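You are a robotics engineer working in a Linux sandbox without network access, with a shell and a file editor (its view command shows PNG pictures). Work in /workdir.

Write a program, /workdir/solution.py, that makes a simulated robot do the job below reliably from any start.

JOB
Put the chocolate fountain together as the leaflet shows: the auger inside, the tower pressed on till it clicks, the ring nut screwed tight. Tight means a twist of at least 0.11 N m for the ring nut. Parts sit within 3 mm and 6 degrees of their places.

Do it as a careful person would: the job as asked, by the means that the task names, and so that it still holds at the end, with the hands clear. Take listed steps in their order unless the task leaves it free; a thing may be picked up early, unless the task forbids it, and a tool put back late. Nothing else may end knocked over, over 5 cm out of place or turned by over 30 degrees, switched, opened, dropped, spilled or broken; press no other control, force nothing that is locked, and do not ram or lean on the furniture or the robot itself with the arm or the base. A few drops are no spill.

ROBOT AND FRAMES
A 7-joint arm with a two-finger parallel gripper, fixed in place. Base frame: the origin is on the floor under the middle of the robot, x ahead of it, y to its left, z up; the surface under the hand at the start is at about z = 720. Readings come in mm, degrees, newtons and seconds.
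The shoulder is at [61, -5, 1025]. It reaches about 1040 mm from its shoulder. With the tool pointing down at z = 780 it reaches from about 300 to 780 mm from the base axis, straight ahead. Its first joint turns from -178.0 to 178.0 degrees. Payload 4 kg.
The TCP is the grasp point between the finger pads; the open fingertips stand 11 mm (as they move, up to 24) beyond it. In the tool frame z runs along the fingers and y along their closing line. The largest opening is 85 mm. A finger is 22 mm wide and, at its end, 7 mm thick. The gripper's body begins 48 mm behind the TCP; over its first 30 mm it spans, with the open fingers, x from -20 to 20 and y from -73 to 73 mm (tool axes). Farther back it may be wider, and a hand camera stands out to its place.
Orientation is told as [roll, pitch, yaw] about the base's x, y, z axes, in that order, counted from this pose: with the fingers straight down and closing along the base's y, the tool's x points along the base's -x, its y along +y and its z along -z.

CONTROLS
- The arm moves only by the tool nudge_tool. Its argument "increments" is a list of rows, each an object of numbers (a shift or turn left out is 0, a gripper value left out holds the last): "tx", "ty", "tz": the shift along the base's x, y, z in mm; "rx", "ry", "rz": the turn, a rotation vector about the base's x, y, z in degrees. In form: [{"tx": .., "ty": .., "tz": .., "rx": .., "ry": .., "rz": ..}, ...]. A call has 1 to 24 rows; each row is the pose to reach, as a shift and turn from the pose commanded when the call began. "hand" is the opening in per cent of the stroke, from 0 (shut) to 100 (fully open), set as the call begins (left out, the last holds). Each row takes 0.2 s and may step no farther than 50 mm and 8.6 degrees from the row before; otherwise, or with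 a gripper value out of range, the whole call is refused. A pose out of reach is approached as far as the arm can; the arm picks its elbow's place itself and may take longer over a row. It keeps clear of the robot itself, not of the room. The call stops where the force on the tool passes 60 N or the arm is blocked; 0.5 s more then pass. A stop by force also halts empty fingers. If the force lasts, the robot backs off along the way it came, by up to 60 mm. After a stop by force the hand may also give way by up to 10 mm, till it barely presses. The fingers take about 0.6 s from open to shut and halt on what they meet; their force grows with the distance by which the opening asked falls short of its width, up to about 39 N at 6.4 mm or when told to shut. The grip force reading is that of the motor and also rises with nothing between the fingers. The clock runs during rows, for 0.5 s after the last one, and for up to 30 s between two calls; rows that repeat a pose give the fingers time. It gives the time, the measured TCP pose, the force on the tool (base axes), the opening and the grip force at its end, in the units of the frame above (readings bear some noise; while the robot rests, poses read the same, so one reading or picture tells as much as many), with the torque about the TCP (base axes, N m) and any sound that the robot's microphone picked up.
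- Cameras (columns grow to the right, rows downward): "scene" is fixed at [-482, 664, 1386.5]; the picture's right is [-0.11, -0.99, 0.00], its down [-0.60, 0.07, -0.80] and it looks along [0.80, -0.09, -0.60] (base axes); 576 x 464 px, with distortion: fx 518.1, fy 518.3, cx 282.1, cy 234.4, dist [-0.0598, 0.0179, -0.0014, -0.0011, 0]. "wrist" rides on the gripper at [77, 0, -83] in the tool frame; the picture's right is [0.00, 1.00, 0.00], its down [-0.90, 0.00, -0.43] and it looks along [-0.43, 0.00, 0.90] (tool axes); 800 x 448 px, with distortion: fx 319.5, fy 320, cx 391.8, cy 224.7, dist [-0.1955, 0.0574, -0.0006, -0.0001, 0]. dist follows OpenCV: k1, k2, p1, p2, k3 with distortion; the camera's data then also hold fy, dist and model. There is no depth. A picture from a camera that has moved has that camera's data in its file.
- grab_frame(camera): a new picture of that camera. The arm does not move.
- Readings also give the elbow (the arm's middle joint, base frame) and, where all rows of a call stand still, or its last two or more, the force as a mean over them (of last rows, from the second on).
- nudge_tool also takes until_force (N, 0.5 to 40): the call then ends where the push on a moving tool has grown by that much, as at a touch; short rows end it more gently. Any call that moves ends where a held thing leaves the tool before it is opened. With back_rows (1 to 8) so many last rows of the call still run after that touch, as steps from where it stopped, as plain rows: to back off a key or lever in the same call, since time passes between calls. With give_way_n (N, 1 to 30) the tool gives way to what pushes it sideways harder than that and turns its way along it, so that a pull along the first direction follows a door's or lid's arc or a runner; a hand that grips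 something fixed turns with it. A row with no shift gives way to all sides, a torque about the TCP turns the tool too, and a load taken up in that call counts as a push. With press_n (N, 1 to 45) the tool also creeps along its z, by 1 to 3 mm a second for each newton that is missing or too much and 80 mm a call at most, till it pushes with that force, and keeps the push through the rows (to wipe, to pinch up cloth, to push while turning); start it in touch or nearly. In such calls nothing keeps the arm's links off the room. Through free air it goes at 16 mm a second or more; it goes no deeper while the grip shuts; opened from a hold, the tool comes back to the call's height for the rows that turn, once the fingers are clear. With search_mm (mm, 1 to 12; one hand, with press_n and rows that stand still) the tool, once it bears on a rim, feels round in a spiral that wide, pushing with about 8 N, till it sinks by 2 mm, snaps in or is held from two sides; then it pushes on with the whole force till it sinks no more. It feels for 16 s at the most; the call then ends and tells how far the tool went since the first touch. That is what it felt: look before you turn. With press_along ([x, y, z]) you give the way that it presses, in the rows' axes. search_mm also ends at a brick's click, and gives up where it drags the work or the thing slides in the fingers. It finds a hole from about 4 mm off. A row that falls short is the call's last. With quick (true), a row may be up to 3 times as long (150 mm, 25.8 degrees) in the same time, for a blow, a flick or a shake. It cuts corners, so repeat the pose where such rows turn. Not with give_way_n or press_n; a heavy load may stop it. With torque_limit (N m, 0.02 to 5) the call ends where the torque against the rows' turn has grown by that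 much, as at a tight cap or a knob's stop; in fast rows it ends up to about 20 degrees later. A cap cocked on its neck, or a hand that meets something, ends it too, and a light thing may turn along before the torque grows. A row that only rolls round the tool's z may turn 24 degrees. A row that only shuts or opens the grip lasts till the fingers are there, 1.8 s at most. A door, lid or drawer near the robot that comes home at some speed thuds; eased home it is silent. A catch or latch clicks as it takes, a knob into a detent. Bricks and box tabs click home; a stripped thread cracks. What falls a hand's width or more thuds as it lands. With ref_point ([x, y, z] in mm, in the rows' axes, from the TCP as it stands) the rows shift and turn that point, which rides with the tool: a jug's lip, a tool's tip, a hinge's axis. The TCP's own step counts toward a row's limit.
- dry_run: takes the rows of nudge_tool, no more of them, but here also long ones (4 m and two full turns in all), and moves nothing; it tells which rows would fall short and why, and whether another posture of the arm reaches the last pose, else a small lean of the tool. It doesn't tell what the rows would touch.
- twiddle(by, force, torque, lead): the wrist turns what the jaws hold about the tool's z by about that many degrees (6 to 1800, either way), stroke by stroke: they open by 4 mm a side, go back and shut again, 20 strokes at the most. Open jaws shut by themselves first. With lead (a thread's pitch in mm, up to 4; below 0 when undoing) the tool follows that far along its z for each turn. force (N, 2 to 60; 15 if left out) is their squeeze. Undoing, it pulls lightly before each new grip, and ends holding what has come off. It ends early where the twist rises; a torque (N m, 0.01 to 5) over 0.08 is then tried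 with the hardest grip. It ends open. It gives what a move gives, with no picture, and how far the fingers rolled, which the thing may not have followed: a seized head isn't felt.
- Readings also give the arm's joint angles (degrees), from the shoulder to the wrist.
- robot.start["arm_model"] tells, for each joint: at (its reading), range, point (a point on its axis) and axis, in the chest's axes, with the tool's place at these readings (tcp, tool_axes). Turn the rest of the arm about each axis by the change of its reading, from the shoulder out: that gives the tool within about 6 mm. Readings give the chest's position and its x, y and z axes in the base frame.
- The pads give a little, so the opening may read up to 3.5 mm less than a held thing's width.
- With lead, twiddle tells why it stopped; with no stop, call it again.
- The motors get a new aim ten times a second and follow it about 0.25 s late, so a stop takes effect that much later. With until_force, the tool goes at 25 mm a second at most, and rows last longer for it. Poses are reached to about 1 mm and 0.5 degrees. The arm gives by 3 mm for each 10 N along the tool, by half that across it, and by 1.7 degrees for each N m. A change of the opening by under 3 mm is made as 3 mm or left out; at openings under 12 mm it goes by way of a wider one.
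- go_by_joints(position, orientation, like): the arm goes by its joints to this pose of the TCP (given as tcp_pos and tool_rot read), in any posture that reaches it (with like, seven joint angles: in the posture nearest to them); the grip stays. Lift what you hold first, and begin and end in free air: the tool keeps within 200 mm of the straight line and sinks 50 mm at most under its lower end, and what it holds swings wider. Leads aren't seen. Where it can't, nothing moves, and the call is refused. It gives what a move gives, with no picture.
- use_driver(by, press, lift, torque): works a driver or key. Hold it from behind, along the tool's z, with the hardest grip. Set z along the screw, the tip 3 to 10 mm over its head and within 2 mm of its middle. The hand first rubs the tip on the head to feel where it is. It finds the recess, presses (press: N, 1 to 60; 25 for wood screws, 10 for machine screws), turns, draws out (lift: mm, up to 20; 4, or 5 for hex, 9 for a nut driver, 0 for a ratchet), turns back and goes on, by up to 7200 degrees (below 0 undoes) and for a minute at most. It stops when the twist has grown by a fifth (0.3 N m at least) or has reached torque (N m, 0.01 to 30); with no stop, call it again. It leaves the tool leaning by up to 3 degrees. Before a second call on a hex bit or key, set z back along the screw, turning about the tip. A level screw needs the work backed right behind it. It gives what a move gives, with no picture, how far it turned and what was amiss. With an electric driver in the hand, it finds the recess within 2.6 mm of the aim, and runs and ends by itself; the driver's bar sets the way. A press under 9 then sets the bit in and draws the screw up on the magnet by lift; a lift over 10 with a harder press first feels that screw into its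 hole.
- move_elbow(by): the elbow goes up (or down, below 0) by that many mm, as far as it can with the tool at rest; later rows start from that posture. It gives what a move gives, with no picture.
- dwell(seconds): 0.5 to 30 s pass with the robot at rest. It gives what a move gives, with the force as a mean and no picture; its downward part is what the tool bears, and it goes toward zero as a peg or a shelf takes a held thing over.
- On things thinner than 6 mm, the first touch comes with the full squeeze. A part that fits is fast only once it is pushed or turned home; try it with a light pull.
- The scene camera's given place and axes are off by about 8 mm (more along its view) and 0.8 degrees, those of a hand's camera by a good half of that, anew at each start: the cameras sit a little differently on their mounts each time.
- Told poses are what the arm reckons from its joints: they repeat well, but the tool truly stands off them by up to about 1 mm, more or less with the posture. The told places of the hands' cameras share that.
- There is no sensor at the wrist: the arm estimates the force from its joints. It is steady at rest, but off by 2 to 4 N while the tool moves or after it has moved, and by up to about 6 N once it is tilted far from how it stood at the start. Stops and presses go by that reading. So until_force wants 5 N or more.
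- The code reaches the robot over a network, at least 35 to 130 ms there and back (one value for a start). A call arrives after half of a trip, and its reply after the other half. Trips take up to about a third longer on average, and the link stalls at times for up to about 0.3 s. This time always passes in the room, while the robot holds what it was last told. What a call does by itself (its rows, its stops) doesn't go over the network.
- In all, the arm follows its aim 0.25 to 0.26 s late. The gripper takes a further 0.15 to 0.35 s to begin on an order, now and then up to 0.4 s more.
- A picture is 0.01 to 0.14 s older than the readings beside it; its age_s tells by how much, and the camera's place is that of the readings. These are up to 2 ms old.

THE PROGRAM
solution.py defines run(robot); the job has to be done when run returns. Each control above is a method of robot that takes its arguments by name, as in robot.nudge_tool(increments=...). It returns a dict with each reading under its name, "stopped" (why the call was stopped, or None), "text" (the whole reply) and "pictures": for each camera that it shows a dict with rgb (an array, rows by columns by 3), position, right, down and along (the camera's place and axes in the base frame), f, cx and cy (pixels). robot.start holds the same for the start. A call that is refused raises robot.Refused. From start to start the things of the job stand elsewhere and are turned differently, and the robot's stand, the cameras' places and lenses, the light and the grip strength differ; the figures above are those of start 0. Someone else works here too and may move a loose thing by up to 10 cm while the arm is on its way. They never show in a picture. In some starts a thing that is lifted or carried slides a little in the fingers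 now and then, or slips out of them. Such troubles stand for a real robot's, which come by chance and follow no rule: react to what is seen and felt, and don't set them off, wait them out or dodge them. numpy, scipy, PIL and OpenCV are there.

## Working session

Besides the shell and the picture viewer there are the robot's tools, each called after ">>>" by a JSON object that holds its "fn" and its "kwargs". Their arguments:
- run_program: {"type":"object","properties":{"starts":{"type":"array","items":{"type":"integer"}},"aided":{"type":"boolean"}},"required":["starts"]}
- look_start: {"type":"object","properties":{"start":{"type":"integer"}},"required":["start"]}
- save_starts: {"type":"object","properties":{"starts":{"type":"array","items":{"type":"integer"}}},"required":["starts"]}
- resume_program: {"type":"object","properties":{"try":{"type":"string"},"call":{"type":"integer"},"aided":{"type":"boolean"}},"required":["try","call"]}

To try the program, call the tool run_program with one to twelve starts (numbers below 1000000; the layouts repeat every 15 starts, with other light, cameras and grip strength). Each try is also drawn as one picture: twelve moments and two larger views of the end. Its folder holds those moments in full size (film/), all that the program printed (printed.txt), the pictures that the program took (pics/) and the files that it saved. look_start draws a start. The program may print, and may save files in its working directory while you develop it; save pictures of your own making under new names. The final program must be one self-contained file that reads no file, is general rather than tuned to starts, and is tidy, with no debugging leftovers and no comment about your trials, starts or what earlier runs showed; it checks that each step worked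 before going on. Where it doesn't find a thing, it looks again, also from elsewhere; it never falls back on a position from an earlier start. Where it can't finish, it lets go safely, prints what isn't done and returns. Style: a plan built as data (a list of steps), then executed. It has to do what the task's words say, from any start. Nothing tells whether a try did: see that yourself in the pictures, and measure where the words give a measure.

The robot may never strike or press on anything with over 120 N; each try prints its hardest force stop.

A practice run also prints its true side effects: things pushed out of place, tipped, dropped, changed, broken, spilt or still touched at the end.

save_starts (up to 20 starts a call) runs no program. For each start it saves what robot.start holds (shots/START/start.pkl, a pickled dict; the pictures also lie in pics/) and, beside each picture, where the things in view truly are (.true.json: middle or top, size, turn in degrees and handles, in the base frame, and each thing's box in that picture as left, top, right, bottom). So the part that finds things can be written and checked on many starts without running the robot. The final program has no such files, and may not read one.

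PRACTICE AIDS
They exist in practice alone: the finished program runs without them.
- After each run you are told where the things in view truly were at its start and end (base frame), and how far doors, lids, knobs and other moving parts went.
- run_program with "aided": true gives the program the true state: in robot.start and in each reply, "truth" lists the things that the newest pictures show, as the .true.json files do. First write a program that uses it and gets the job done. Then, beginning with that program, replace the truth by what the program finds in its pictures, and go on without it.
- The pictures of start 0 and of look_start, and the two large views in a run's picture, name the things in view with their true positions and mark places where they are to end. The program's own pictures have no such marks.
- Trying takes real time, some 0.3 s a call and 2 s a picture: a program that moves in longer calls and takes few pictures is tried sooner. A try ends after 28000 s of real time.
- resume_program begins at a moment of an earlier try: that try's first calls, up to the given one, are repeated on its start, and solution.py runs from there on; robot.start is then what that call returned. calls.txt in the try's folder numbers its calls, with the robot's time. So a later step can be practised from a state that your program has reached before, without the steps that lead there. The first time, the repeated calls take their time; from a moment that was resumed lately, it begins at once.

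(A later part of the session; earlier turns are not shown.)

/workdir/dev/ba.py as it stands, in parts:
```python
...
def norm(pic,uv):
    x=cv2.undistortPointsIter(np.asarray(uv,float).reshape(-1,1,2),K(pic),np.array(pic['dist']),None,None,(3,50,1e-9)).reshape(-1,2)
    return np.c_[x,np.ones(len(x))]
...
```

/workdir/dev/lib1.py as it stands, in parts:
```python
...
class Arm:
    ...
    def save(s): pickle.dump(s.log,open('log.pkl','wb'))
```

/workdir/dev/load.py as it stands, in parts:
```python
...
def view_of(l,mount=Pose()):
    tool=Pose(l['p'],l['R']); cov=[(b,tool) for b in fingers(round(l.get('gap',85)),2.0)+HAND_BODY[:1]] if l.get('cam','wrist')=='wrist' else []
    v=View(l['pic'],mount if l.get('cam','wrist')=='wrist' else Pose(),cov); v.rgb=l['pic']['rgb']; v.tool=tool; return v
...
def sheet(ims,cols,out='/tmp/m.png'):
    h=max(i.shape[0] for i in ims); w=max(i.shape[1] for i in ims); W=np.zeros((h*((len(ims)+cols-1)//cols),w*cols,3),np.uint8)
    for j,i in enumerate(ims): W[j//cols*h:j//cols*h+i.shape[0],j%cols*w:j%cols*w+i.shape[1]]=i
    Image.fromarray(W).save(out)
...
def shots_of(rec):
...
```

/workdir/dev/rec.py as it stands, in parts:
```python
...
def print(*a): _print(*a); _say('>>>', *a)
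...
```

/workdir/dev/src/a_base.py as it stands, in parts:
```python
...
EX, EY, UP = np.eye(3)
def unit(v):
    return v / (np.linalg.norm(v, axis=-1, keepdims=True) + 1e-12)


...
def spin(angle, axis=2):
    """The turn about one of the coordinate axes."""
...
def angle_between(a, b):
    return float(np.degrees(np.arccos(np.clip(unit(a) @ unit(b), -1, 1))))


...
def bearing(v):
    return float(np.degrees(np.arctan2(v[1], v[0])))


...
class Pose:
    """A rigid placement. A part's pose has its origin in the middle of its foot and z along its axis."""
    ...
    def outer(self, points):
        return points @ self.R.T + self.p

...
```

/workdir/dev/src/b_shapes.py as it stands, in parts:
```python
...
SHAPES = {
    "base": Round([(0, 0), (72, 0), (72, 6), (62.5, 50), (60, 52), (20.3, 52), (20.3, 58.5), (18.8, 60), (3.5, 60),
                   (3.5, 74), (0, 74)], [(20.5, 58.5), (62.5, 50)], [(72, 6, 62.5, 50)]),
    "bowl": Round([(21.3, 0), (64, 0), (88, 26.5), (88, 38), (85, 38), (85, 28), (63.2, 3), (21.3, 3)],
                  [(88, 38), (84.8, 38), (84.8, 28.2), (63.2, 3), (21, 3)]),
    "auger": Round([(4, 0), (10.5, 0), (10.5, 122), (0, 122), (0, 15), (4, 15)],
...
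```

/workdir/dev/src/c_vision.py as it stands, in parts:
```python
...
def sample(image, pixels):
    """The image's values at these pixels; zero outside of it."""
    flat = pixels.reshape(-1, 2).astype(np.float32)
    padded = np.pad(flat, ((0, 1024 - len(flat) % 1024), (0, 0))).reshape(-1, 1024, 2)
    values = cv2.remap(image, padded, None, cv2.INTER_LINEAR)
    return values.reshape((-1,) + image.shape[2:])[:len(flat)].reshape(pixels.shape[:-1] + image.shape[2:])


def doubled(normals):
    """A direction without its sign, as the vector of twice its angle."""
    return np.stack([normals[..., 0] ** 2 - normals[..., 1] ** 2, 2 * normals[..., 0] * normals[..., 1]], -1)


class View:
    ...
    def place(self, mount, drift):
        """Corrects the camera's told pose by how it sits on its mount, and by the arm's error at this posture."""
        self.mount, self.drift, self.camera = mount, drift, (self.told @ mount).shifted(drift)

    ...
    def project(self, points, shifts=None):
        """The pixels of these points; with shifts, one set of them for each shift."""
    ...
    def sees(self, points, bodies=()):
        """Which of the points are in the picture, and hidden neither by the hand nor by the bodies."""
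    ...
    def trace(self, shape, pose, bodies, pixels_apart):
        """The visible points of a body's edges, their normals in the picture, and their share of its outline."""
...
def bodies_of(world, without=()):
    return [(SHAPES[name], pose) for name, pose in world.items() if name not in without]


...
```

```bash
cd /workdir; ls runs/014_start15/pics | wc -l; ls runs/014_start15/pics | grep png | tr '\n' ' '; cat runs/014_start15/printed.txt | tail -20; ls -la runs/013_start23; df -h /workdir | tail -1; sed -n 1,12p runs/014_start15/calls.txt | cut -c1-200; cat runs/014_start15/pics/069_wrist.json
```

```text
184
000_scene.png 000_wrist.png 001_scene.png 008_wrist.png 012_wrist.png 015_wrist.png 019_wrist.png 025_wrist.png 030_wrist.png 035_wrist.png 039_wrist.png 044_wrist.png 054_wrist.png 059_wrist.png 069_wrist.png 075_wrist.png 079_wrist.png 084_wrist.png 093_wrist.png 099_wrist.png 109_wrist.png 119_wrist.png 127_wrist.png 137_wrist.png 142_wrist.png 153_wrist.png 159_wrist.png 164_wrist.png 170_wrist.png 174_wrist.png 179_wrist.png 187_wrist.png 196_wrist.png 205_wrist.png 215_wrist.png 221_wrist.png 229_wrist.png 237_wrist.png 247_wrist.png 254_wrist.png 264_wrist.png 276_wrist.png 286_wrist.png 290_wrist.png 296_wrist.png 301_wrist.png 308_wrist.png 315_wrist.png 318_wrist.png 322_wrist.png 328_wrist.png 335_wrist.png 344_wrist.png 357_wrist.png 365_wrist.png 372_wrist.png 382_wrist.png 391_wrist.png 400_wrist.png 410_wrist.png 420_wrist.png 426_wrist.png 430_wrist.png 436_wrist.png 439_wrist.png 445_wrist.png 452_wrist.png 461_wrist.png 466_wrist.png 476_wrist.png 485_wrist.png 491_wrist.png 495_wrist.png 503_wrist.png 510_wrist.png 519_wrist.png 532_wrist.png 539_wrist.png 544_wrist.png 553_wrist.png 561_wrist.png 567_wrist.png 575_wrist.png 583_wrist.png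 593_wrist.png 602_wrist.png 614_wrist.png 623_wrist.png 628_wrist.png 636_wrist.png 642_wrist.png 647_wrist.png stand the auger on the shaft: the auger does not sit right
stand the auger on the shaft: the auger does not go down
stand the auger on the shaft: the auger does not go down
stand the auger on the shaft: the auger does not sit right
stand the auger on the shaft: the auger does not go down
stand the auger on the shaft: the auger does not go down
stand the auger on the shaft: the auger does not sit right
Not done: stand the auger on the shaft; press the tower on over the auger; slide the large tier down the tower; slide the medium tier down the tower; slide the small tier down the tower; put the crown on; set the ring nut on its thread; screw the ring nut tight; check the fountain with the hand clear.
total 10524
drwxr-xr-x  4 agent agent    4096 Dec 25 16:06 .
drwxr-xr-x 28 agent agent    4096 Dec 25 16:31 ..
-rw-r--r--  1 agent agent     499 Jan  1  1970 calls.txt
drwxr-xr-x  2 agent agent    4096 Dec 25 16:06 film
-rw-r--r--  1 agent agent 1246794 Jan  1  1970 film.png
drwxr-xr-x  2 agent agent    4096 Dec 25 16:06 pics
-rw-r--r--  1 agent agent       0 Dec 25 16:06 printed.txt
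-rw-r--r--  1 agent agent 9468560 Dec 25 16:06 rec.pkl
-rw-r--r--  1 agent agent   33359 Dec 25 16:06 solution.py
/dev/vda        252G  2.1G   80G   3% /
1 0.1 s grab_frame
2 1.9 s nudge_tool
3 7.0 s go_by_joints
4 12.0 s go_by_joints
5 13.1 s dwell
6 13.2 s grab_frame
7 16.5 s go_by_joints
8 17.6 s dwell
9 17.7 s grab_frame
10 21.1 s go_by_joints
11 22.2 s dwell
12 22.3 s grab_frame
{"position": [206.2, 727.3, 905.2], "right": [0.8971, -0.0736, 0.4357], "down": [-0.2674, -0.8755, 0.4026], "along": [0.3519, -0.4776, -0.8051], "f": 319.5, "cx": 391.8, "cy": 224.7, "fy": 320.0, "dist": [-0.1955, 0.0574, -0.0006, -0.0001, 0], "model": "radial", "age_s": 0.034}
```

View /workdir/runs/014_start15/film.png

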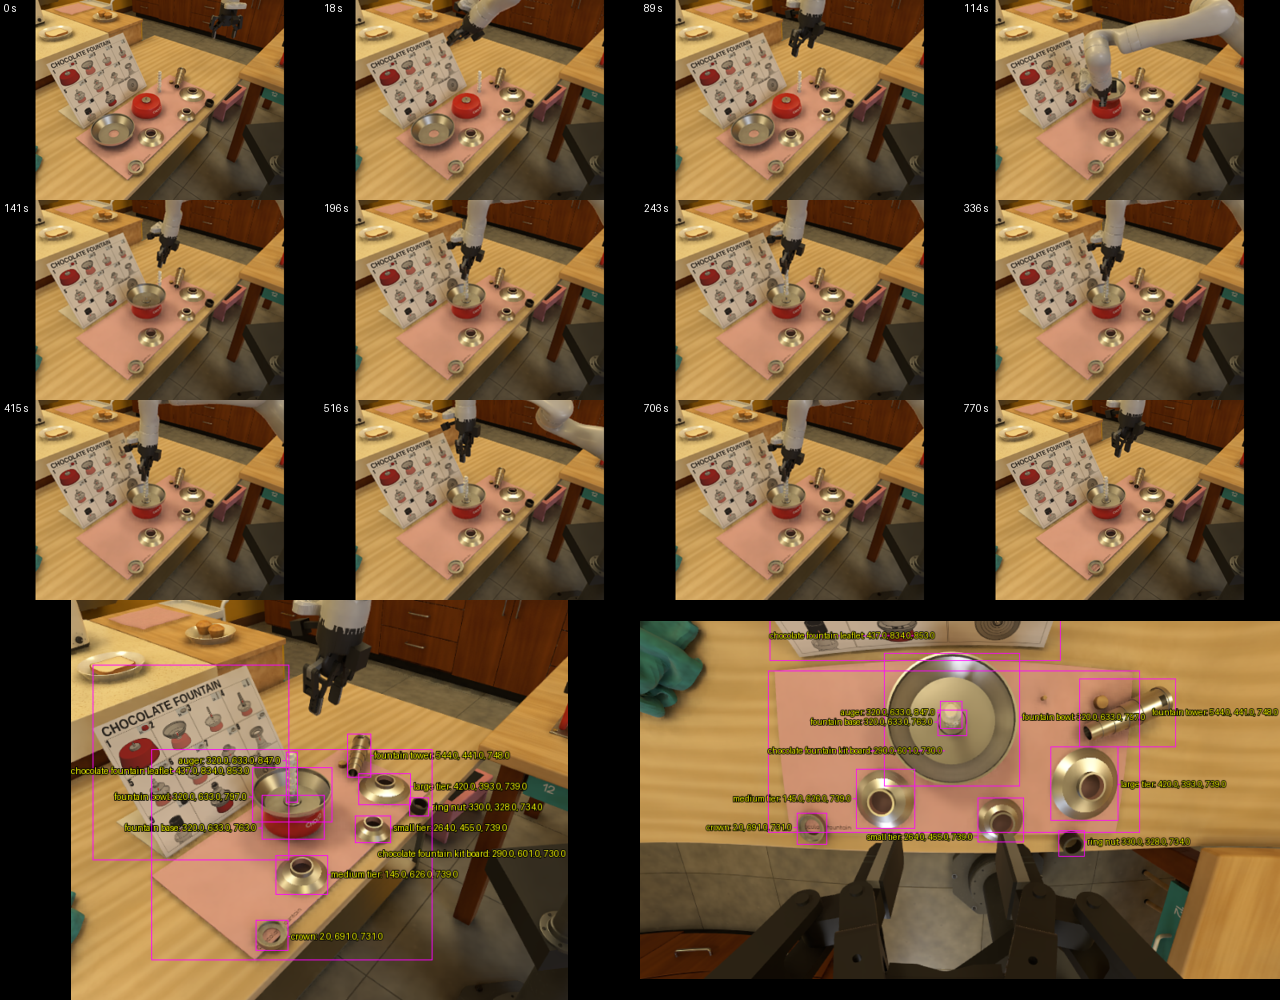

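```bash
cd /workdir; ls -la runs/*/log.pkl; python3 - <<'E'
from PIL import Image
import numpy as np
ims=[np.array(Image.open(f'runs/014_start15/pics/{n}_wrist.png').convert('RGB')) for n in ('075','079','084','093','137','142')]
W=np.vstack([np.hstack(ims[i:i+2]) for i in (0,2,4)]); Image.fromarray(W).save('/tmp/m.png')
E
```

```text
-rw-r--r-- 1 agent agent 44177634 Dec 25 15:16 runs/004_start1/log.pkl
-rw-r--r-- 1 agent agent 14540312 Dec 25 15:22 runs/005_start1/log.pkl
-rw-r--r-- 1 agent agent 10501634 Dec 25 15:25 runs/006_start1/log.pkl
-rw-r--r-- 1 agent agent 16693182 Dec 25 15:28 runs/007_start1/log.pkl
-rw-r--r-- 1 agent agent 32050252 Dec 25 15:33 runs/008_start1/log.pkl
-rw-r--r-- 1 agent agent 10774226 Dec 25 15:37 runs/009_start1/log.pkl
-rw-r--r-- 1 agent agent 14007359 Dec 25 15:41 runs/010_start1/log.pkl
-rw-r--r-- 1 agent agent  6464968 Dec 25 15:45 runs/011_start1/log.pkl
```

View /tmp/m.png

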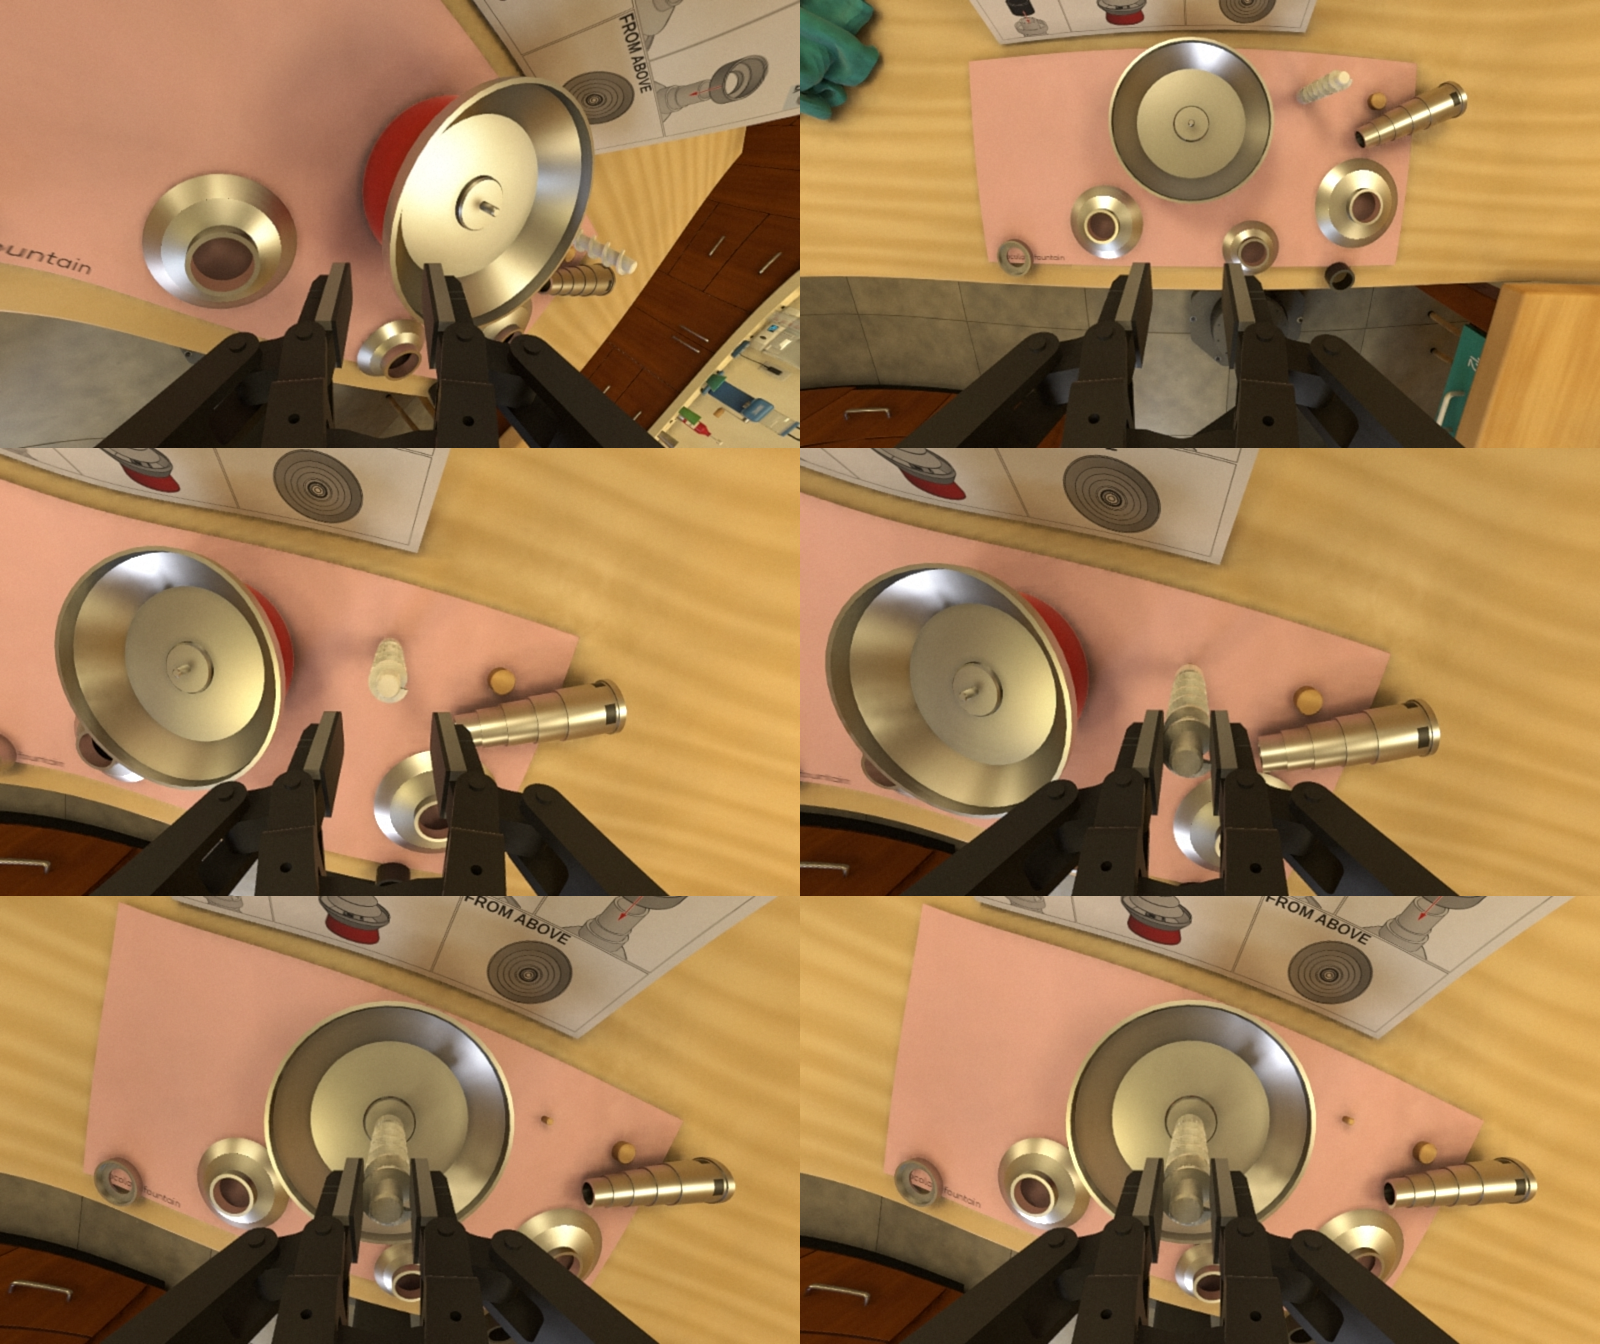

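```bash
cd /workdir; cat > /tmp/a.py <<'E'
exec(open('/workdir/dev/load.py').read())
import json
def pic(run,n):
    d=json.load(open(f'/workdir/runs/{run}/pics/{n}_wrist.json')); d['rgb']=np.array(Image.open(f'/workdir/runs/{run}/pics/{n}_wrist.png').convert('RGB')); return d
ims=[]
for n,c,h in (('075',(605,252),50),('079',(525,88),40),('084',(388,222),50),('093',(388,270),70),('137',(388,270),70),('205',(388,240),70)):
    d=pic('014_start15',n); k=500/2/h
    M=np.array([[k,0,-k*(c[0]-h)],[0,k,-k*(c[1]-h)]]); ims.append(cv2.warpAffine(d['rgb'],M,(500,500),flags=cv2.INTER_CUBIC))
sheet(ims,3)
E
python3 /tmp/a.py
```

```text
(no output)
```

View /tmp/m.png

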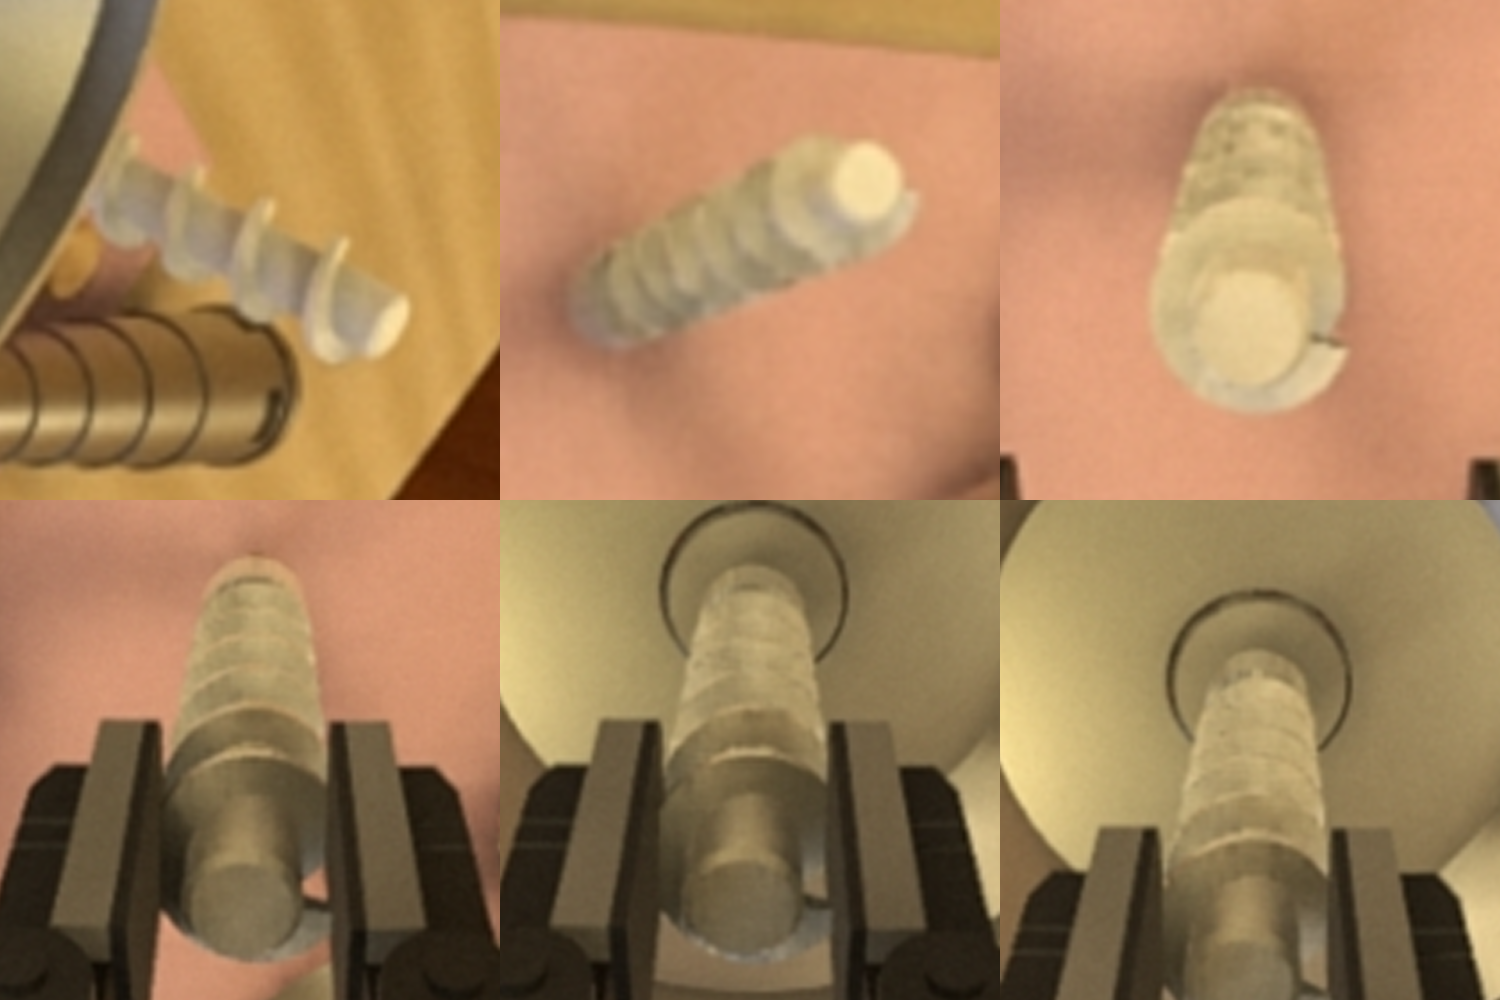

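```bash
cd /workdir; cat > /tmp/a.py <<'E'
exec(open('/workdir/dev/load.py').read())
ims=[]
c=[]
for st in range(15,30):
    sh=shots_of(pickle.load(open(glob.glob(f'/workdir/runs/01[23]_start{st}')[0]+'/rec.pkl','rb')))
    for s in sh:
        if s['cam']!='wrist' or 'auger' not in s['truth']: continue
        v=view_of(s); t=s['truth']['auger']; m=np.array(t.get('middle') or t.get('top'),float)
        foot=np.array([m[0],m[1],726.]); d=v.camera.p-foot
        if v.sees(np.array([foot,foot+122*UP])).all(): c.append((np.sin(np.radians(angle_between(d,UP)))/np.linalg.norm(d),v,foot,st))
c.sort(key=lambda x:-x[0])
for _,v,foot,st in c[:24:2]:
    a,b=v.project(np.array([foot,foot+122*UP])); mid=(a+b)/2; h=np.linalg.norm(a-b)/2+20; k=400/2/h
    ang=bearing(b-a)+90
    M=cv2.getRotationMatrix2D(tuple(map(float,mid)),ang,k); M[:,2]+=200-mid
    ims.append(cv2.warpAffine(v.rgb,M,(400,400),flags=cv2.INTER_CUBIC)[:,80:320])
sheet(ims,6)
E
python3 /tmp/a.py
```

```text
Traceback (most recent call last):
  File "/tmp/a.py", line 9, in <module>
    foot=np.array([m[0],m[1],726.]); d=v.camera.p-foot
                   ~^^^
IndexError: too many indices for array: array is 0-dimensional, but 1 were indexed
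```

```bash
cd /workdir; cat > /tmp/b.py <<'E'
exec(open('/workdir/dev/load.py').read())
rec=pickle.load(open('/workdir/runs/012_start16/rec.pkl','rb'))
for t in rec[0][2]['truth']: print(t)
for n,k,r in rec[:8]: print(n,[x for x in r.keys()], len(r.get('truth') or []))
E
python3 /tmp/b.py | cut -c1-330
```

```text
{'name': 'crown', 'centre': [440.0, 479.0, 731.0], 'size': [57.0, 57.0, 10.0], 'yaw': 151.0, 'tilt': 0, 'foot_top_z': [726.0, 736.0]}
{'name': 'fountain bowl', 'centre': [625.0, 425.0, 745.0], 'size': [176.0, 176.0, 38.0], 'yaw': -90.0, 'tilt': 0, 'foot_top_z': [726.0, 764.0]}
{'name': 'auger', 'centre': [670.0, 70.0, 787.0], 'size': [21.0, 21.0, 122.0], 'yaw': -90.0, 'tilt': 0, 'foot_top_z': [726.0, 848.0]}
{'name': 'large tier', 'centre': [468.0, -52.0, 739.0], 'size': [132.0, 132.0, 27.0], 'yaw': -83.0, 'tilt': 0, 'foot_top_z': [725.0, 754.0]}
{'name': 'medium tier', 'centre': [495.0, 340.0, 739.0], 'size': [106.0, 106.0, 27.0], 'yaw': -90.0, 'tilt': 0, 'foot_top_z': [726.0, 753.0]}
{'name': 'small tier', 'centre': [451.0, 143.0, 739.0], 'size': [82.0, 82.0, 27.0], 'yaw': -25.0, 'tilt': 0, 'foot_top_z': [726.0, 753.0]}
{'name': 'fountain tower', 'centre': [677.0, -75.0, 748.0], 'size': [51.0, 51.0, 146.0], 'yaw': 3.0, 'tilt': 94, 'foot_top_z': [717.0, 779.0]}
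{'name': 'ring nut', 'centre': [738.0, 179.0, 735.0], 'size': [40.0, 40.0, 22.0], 'yaw': -97.0, 'tilt': 13, 'foot_top_z': [719.0, 751.0]}
{'name': 'chocolate fountain kit board', 'centre': [580.0, 220.0, 730.0], 'size': [640.0, 300.0, 20.0], 'yaw': -90.0, 'tilt': 0, 'foot_top_z': [720.0, 740.0]}
{'name': 'fountain base', 'centre': [625.0, 220.0, 763.0], 'size': [144.0, 144.0, 74.0], 'yaw': -90.0, 'tilt': 0, 'foot_top_z': [726.0, 800.0]}
start ['stopped', 'text', 'time', 'tcp_pos', 'tool_rot', 'ft_force', 'torque', 'finger_gap', 'grip_force', 'joint angles', 'elbow', 'chest position', 'chest axes', 'truth', 'pictures', 'arm_model'] 10
go_by_joints ['stopped', 'text', 'time', 'tcp_pos', 'tool_rot', 'ft_force', 'torque', 'finger_gap', 'grip_force', 'joint angles', 'elbow', 'chest position', 'chest axes', 'truth', 'pictures'] 10
go_by_joints ['stopped', 'text', 'time', 'tcp_pos', 'tool_rot', 'ft_force', 'torque', 'finger_gap', 'grip_force', 'joint angles', 'elbow', 'chest position', 'chest axes', 'truth', 'pictures'] 10
dwell ['stopped', 'text', 'time', 'tcp_pos', 'tool_rot', 'ft_force', 'mean force', 'torque', 'finger_gap', 'grip_force', 'joint angles', 'elbow', 'chest position', 'chest axes', 'truth', 'pictures'] 10
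grab_frame ['stopped', 'text', 'taken', 'truth', 'pictures'] 10
go_by_joints ['stopped', 'text', 'time', 'tcp_pos', 'tool_rot', 'ft_force', 'torque', 'finger_gap', 'grip_force', 'joint angles', 'elbow', 'chest position', 'chest axes', 'truth', 'pictures'] 11
dwell ['stopped', 'text', 'time', 'tcp_pos', 'tool_rot', 'ft_force', 'mean force', 'torque', 'finger_gap', 'grip_force', 'joint angles', 'elbow', 'chest position', 'chest axes', 'truth', 'pictures'] 11
grab_frame ['stopped', 'text', 'taken', 'truth', 'pictures'] 11
```

```bash
cd /workdir; sed -i "s/t.get('middle') or t.get('top')/t['centre']/" /tmp/a.py; python3 /tmp/a.py && echo ok
```

```text
ok
```

View /tmp/m.png

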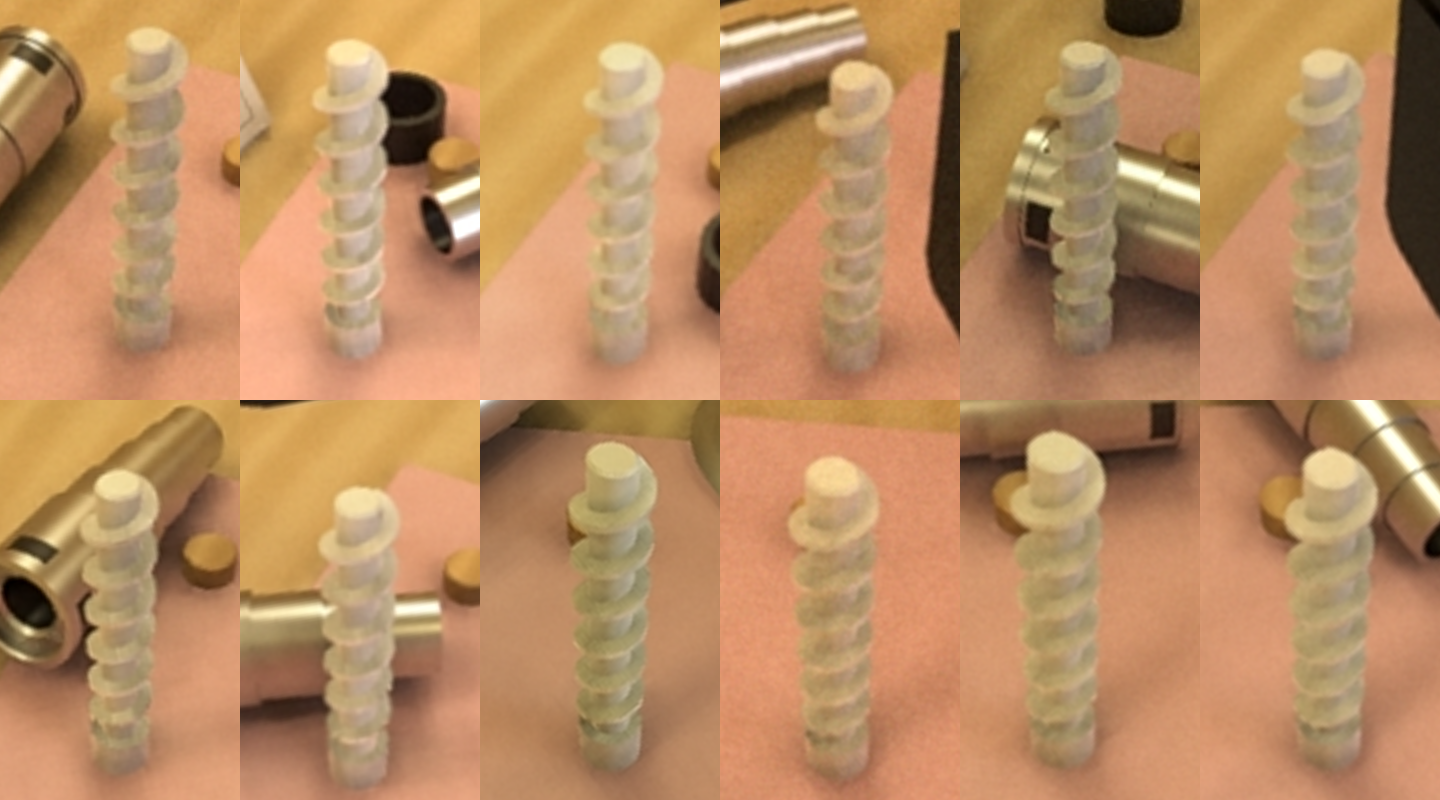

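```bash
cd /workdir; cat dev/t_find.py; cat dev/t_rz.py; ls /tmp/w_*.pkl
```

```text
exec(open('/workdir/dev/load.py').read())
DEBUG='-v' in sys.argv
for run in [a for a in sys.argv[1:] if a[0]!='-']:
    rec=rec_of(run); S=shots_of(rec)[:7]; T=S[-1]['truth']; t0=time.time()
    board=find_board(View(rec[0][2]['pictures']['scene'])); V=[view_of(s) for s in S]
    w=find_fixtures(board,V)
    if w is None: print(run,'no base'); continue
    m=[v for v in V if np.abs(v.mount.p).sum()>0][0].mount
    for v in V:
        if v.mount is not m and np.abs(v.mount.p).sum()==0: v.place(m,np.zeros(3))
    w['leaflet']=find_leaflet(V,w); t1=time.time()
    for n in ('bowl','large tier','medium tier','small tier','crown','ring nut','auger','tower'):
        p=find_part(n,V,w)
        if p: w[n]=p
    t2=time.time()
    w=fit(w,{n:(FLAT if n in('base','board') else LOOSE) for n in w if n not in('pin','peg','leaflet')},V,reach=1.5,drift=0.3,remount=True); m2=V[0].mount
    print(run,'t',round(t1-t0),round(t2-t1),'tiles',len(cluttered_tiles(V,w)),'mount',m.p,turn_of(m.R),m2.p,turn_of(m2.R),'drift',np.abs([v.drift for v in V]).max().round(2))
    o=[]
    for n in ('base','leaflet','bowl','large tier','medium tier','small tier','crown','ring nut','auger','tower'):
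        if n not in w: o.append(f'{n} MISSING'); continue
        c=w[n].outer(np.array([96.5,0,133]) if n=='leaflet' else SHAPES[n].middle); e=c-T[n]['centre']
        o.append(f"{n[:3]} {support(n,w[n],V,w)[0]:.2f} {e[0]:.1f},{e[1]:.1f},{e[2]:.1f} "+(f"{wrapped(bearing(w[n].R[:,0])-90-T[n]['yaw']):.0f}" if n=='leaflet' else f"{w[n].tilt-T[n]['tilt']:.0f}"))
    print('   ',' | '.join(o),flush=True)
    pickle.dump(({k:(v.p,v.R) for k,v in w.items()},(m2.p,m2.R),[v.drift for v in V]),open(f'/tmp/w_{run}.pkl','wb'))
    if '-i' in sys.argv: sheet([overlay(v,w) for v in V[:4]],2)
exec(open('/workdir/dev/load.py').read())
L=log_of('004'); he=np.load('/tmp/he.npy'); V=[view_of(l,Pose(he[:3],turn(he[3:]))) for l in L]
w={'base':Pose([625,220,726]),'bowl':Pose([625,425,726]),'large tier':Pose([468,-52,726]),'medium tier':Pose([495,340,726]),'small tier':Pose([451,143,726]),'crown':Pose([440,479,726]),'auger':Pose([670,70,726])}
w['ring nut']=best_of('ring nut',[Pose([738,179,724],spin(13,1))],square(5,1),V[33:37],w)
sl={n:FLAT for n in w}; sl['ring nut']=LOOSE
w=fit(w,{n:s for n,s in sl.items() if n!='small tier'},V,drift=0.3,remount=True); w=fit(w,sl,V,reach=1.5)
print(V[0].mount.p,turn_of(V[0].mount.R),{n:(p.p,round(support(n,p,V,w)[0],2)) for n,p in w.items()})
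ims=[]
for n in ('base','bowl','large tier','medium tier','small tier','crown','ring nut'):
    sh=SHAPES[n]; k=5 if sh.radius>60 else 7 if sh.radius>30 else 14
    rs=np.arange(10,sh.radius+6,1/k); zs=np.arange(sh.height+5,-5,-1/k)[:int(380)]; acc=np.zeros((len(zs),len(rs))); cnt=0
    A=Round._around(48)
    for v in V:
        if np.linalg.norm(v.camera.p-w[n].p)>330 or v.trace(sh,w[n],bodies_of(w,[n]),4)[2]<0.9: continue
        P=w[n].outer(rs[None,:,None,None]*A+zs[:,None,None,None]*UP); uv=v.project(P); t=unit(v.project(P+0.1*np.cross(UP,A)@w[n].R.T)-uv)
        e=-(sample(v.edges,2*uv+0.5)*doubled(t)).sum(-1); acc+=np.sqrt(np.maximum(e,0)).mean(-1); cnt+=1
    im=cv2.applyColorMap((255*(acc/acc.max())**2).astype(np.uint8),cv2.COLORMAP_INFERNO)[...,::-1].copy()
    f=lambda r,z:(int(round((r-10)*k)),int(round((sh.height+5-z)*k)))
    for r,z in sh.rims: cv2.circle(im,f(r,z),4,(0,255,255),1)
    for r in range(10,95,10): cv2.putText(im,str(r),(f(r,0)[0],10),0,0.35,(255,255,255))
    for z in range(0,80,10): cv2.putText(im,str(z),(0,f(0,z)[1]),0,0.35,(255,255,255))
    from scipy.ndimage import maximum_filter
    pk=np.argwhere((acc==maximum_filter(acc,k+1))&(acc>0.5*acc.max())); pk=sorted(pk,key=lambda p:-acc[tuple(p)])[:7]
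    print(n,cnt,[(round(float(rs[j]),1),round(float(zs[i]),1),round(float(acc[i,j]/acc.max()),2)) for i,j in pk]); ims.append(im)
sheet(ims,4)
/tmp/w_start15.pkl
/tmp/w_start16.pkl
/tmp/w_start17.pkl
/tmp/w_start18.pkl
/tmp/w_start19.pkl
/tmp/w_start20.pkl
/tmp/w_start21.pkl
/tmp/w_start22.pkl
/tmp/w_start23.pkl
/tmp/w_start24.pkl
/tmp/w_start25.pkl
/tmp/w_start26.pkl
/tmp/w_start27.pkl
/tmp/w_start28.pkl
/tmp/w_start29.pkl
```

```bash
cd /workdir; cat > /tmp/a.py <<'E'
exec(open('/workdir/dev/load.py').read())
k=6; rs=np.arange(2,16,1/k); zs=np.arange(128,-6,-1/k); acc=np.zeros((len(zs),len(rs))); wall=acc.copy(); far=acc.copy()
for st in range(15,30):
    sh=shots_of(pickle.load(open(glob.glob(f'/workdir/runs/01[23]_start{st}')[0]+'/rec.pkl','rb')))[:7]
    w,m,dr=pickle.load(open(f'/tmp/w_start{st}.pkl','rb')); w={n:Pose(*p) for n,p in w.items()}
    V=[view_of(s,Pose(*m)) for s in sh]
    for v,d in zip(V,dr): v.place(v.mount,d)
    a=Pose(w['pin'].p)
    print(st,w['auger'].p-a.p,w['auger'].tilt)
    for v in V:
        if v.trace(SHAPES['auger'],a,bodies_of(w,['auger','pin']),4)[2]<0.9: continue
        b=bearing(v.camera.p-a.p); A=np.array([spin(b+x)[:,0] for x in range(-50,51,10)])
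        for tgt,AA in ((acc,A),(far,-A)):
            P=a.outer(rs[None,:,None,None]*AA+zs[:,None,None,None]*UP); uv=v.project(P); t=unit(v.project(P+0.1*np.cross(UP,AA))-uv)
            e=-(sample(v.edges,2*uv+0.5)*doubled(t)).sum(-1); tgt+=np.sqrt(np.maximum(e,0)).mean(-1)
        A=np.array([spin(b+x)[:,0] for x in (-88,88)])
        P=a.outer(rs[None,:,None,None]*A+zs[:,None,None,None]*UP); uv=v.project(P); t=unit(v.project(P+0.1*UP)-uv)
        e=-(sample(v.edges,2*uv+0.5)*doubled(t)).sum(-1); wall+=np.sqrt(np.maximum(e,0)).mean(-1)
ims=[]
for x in (acc,far,wall):
    im=cv2.applyColorMap((255*(x/x.max())**1.5).astype(np.uint8),cv2.COLORMAP_INFERNO)[...,::-1].copy(); im=cv2.resize(im,None,fx=3,fy=1)
    for z in range(0,130,10): cv2.putText(im,str(z),(0,(128-z)*k),0,0.35,(255,255,255))
    for r in range(4,16,2): cv2.putText(im,str(r),((r-2)*k*3,10),0,0.35,(255,255,255))
    ims.append(im)
sheet(ims,3)
for z in (3,7,11,30,60,100,118): print(z,rs[wall[int((128-z-2)*k):int((128-z+2)*k)].mean(0).argmax()])
E
python3 /tmp/a.py
```

```text
15 [-0.11  0.21  0.87] 0.17284649481345868
16 [ 0.22  0.   -0.13] 0.22683172501399387
17 [0.09 0.17 0.5 ] 0.20290551637277526
18 [ 0.   -0.19  0.16] 0.29917962421155636
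19 [0.08 0.25 0.09] 0.221201953783349
20 [ 0.07 -0.22 -0.13] 0.19253801514206137
21 [ 0.12 -0.13  0.2 ] 0.1355709227039985
22 [0.18 0.08 0.43] 0.11624660397088735
23 [ 0.08 -0.47 -0.68] 0.3003553817749772
24 [0.2  0.11 0.03] 0.2467838369741078
25 [ 0.18 -0.53 -0.1 ] 0.11995136862016247
26 [ 0.08 -0.05  0.18] 0.1889590641046773
27 [ 0.2  -0.15 -0.32] 0.20750119888095753
28 [-0.08  0.25  0.29] 0.44639352831081736
29 [0.05 0.42 0.7 ] 0.19368370009706531
3 10.666666666666659
7 10.666666666666659
11 10.666666666666659
30 10.999999999999993
60 10.833333333333325
100 10.833333333333325
118 6.4999999999999964
```

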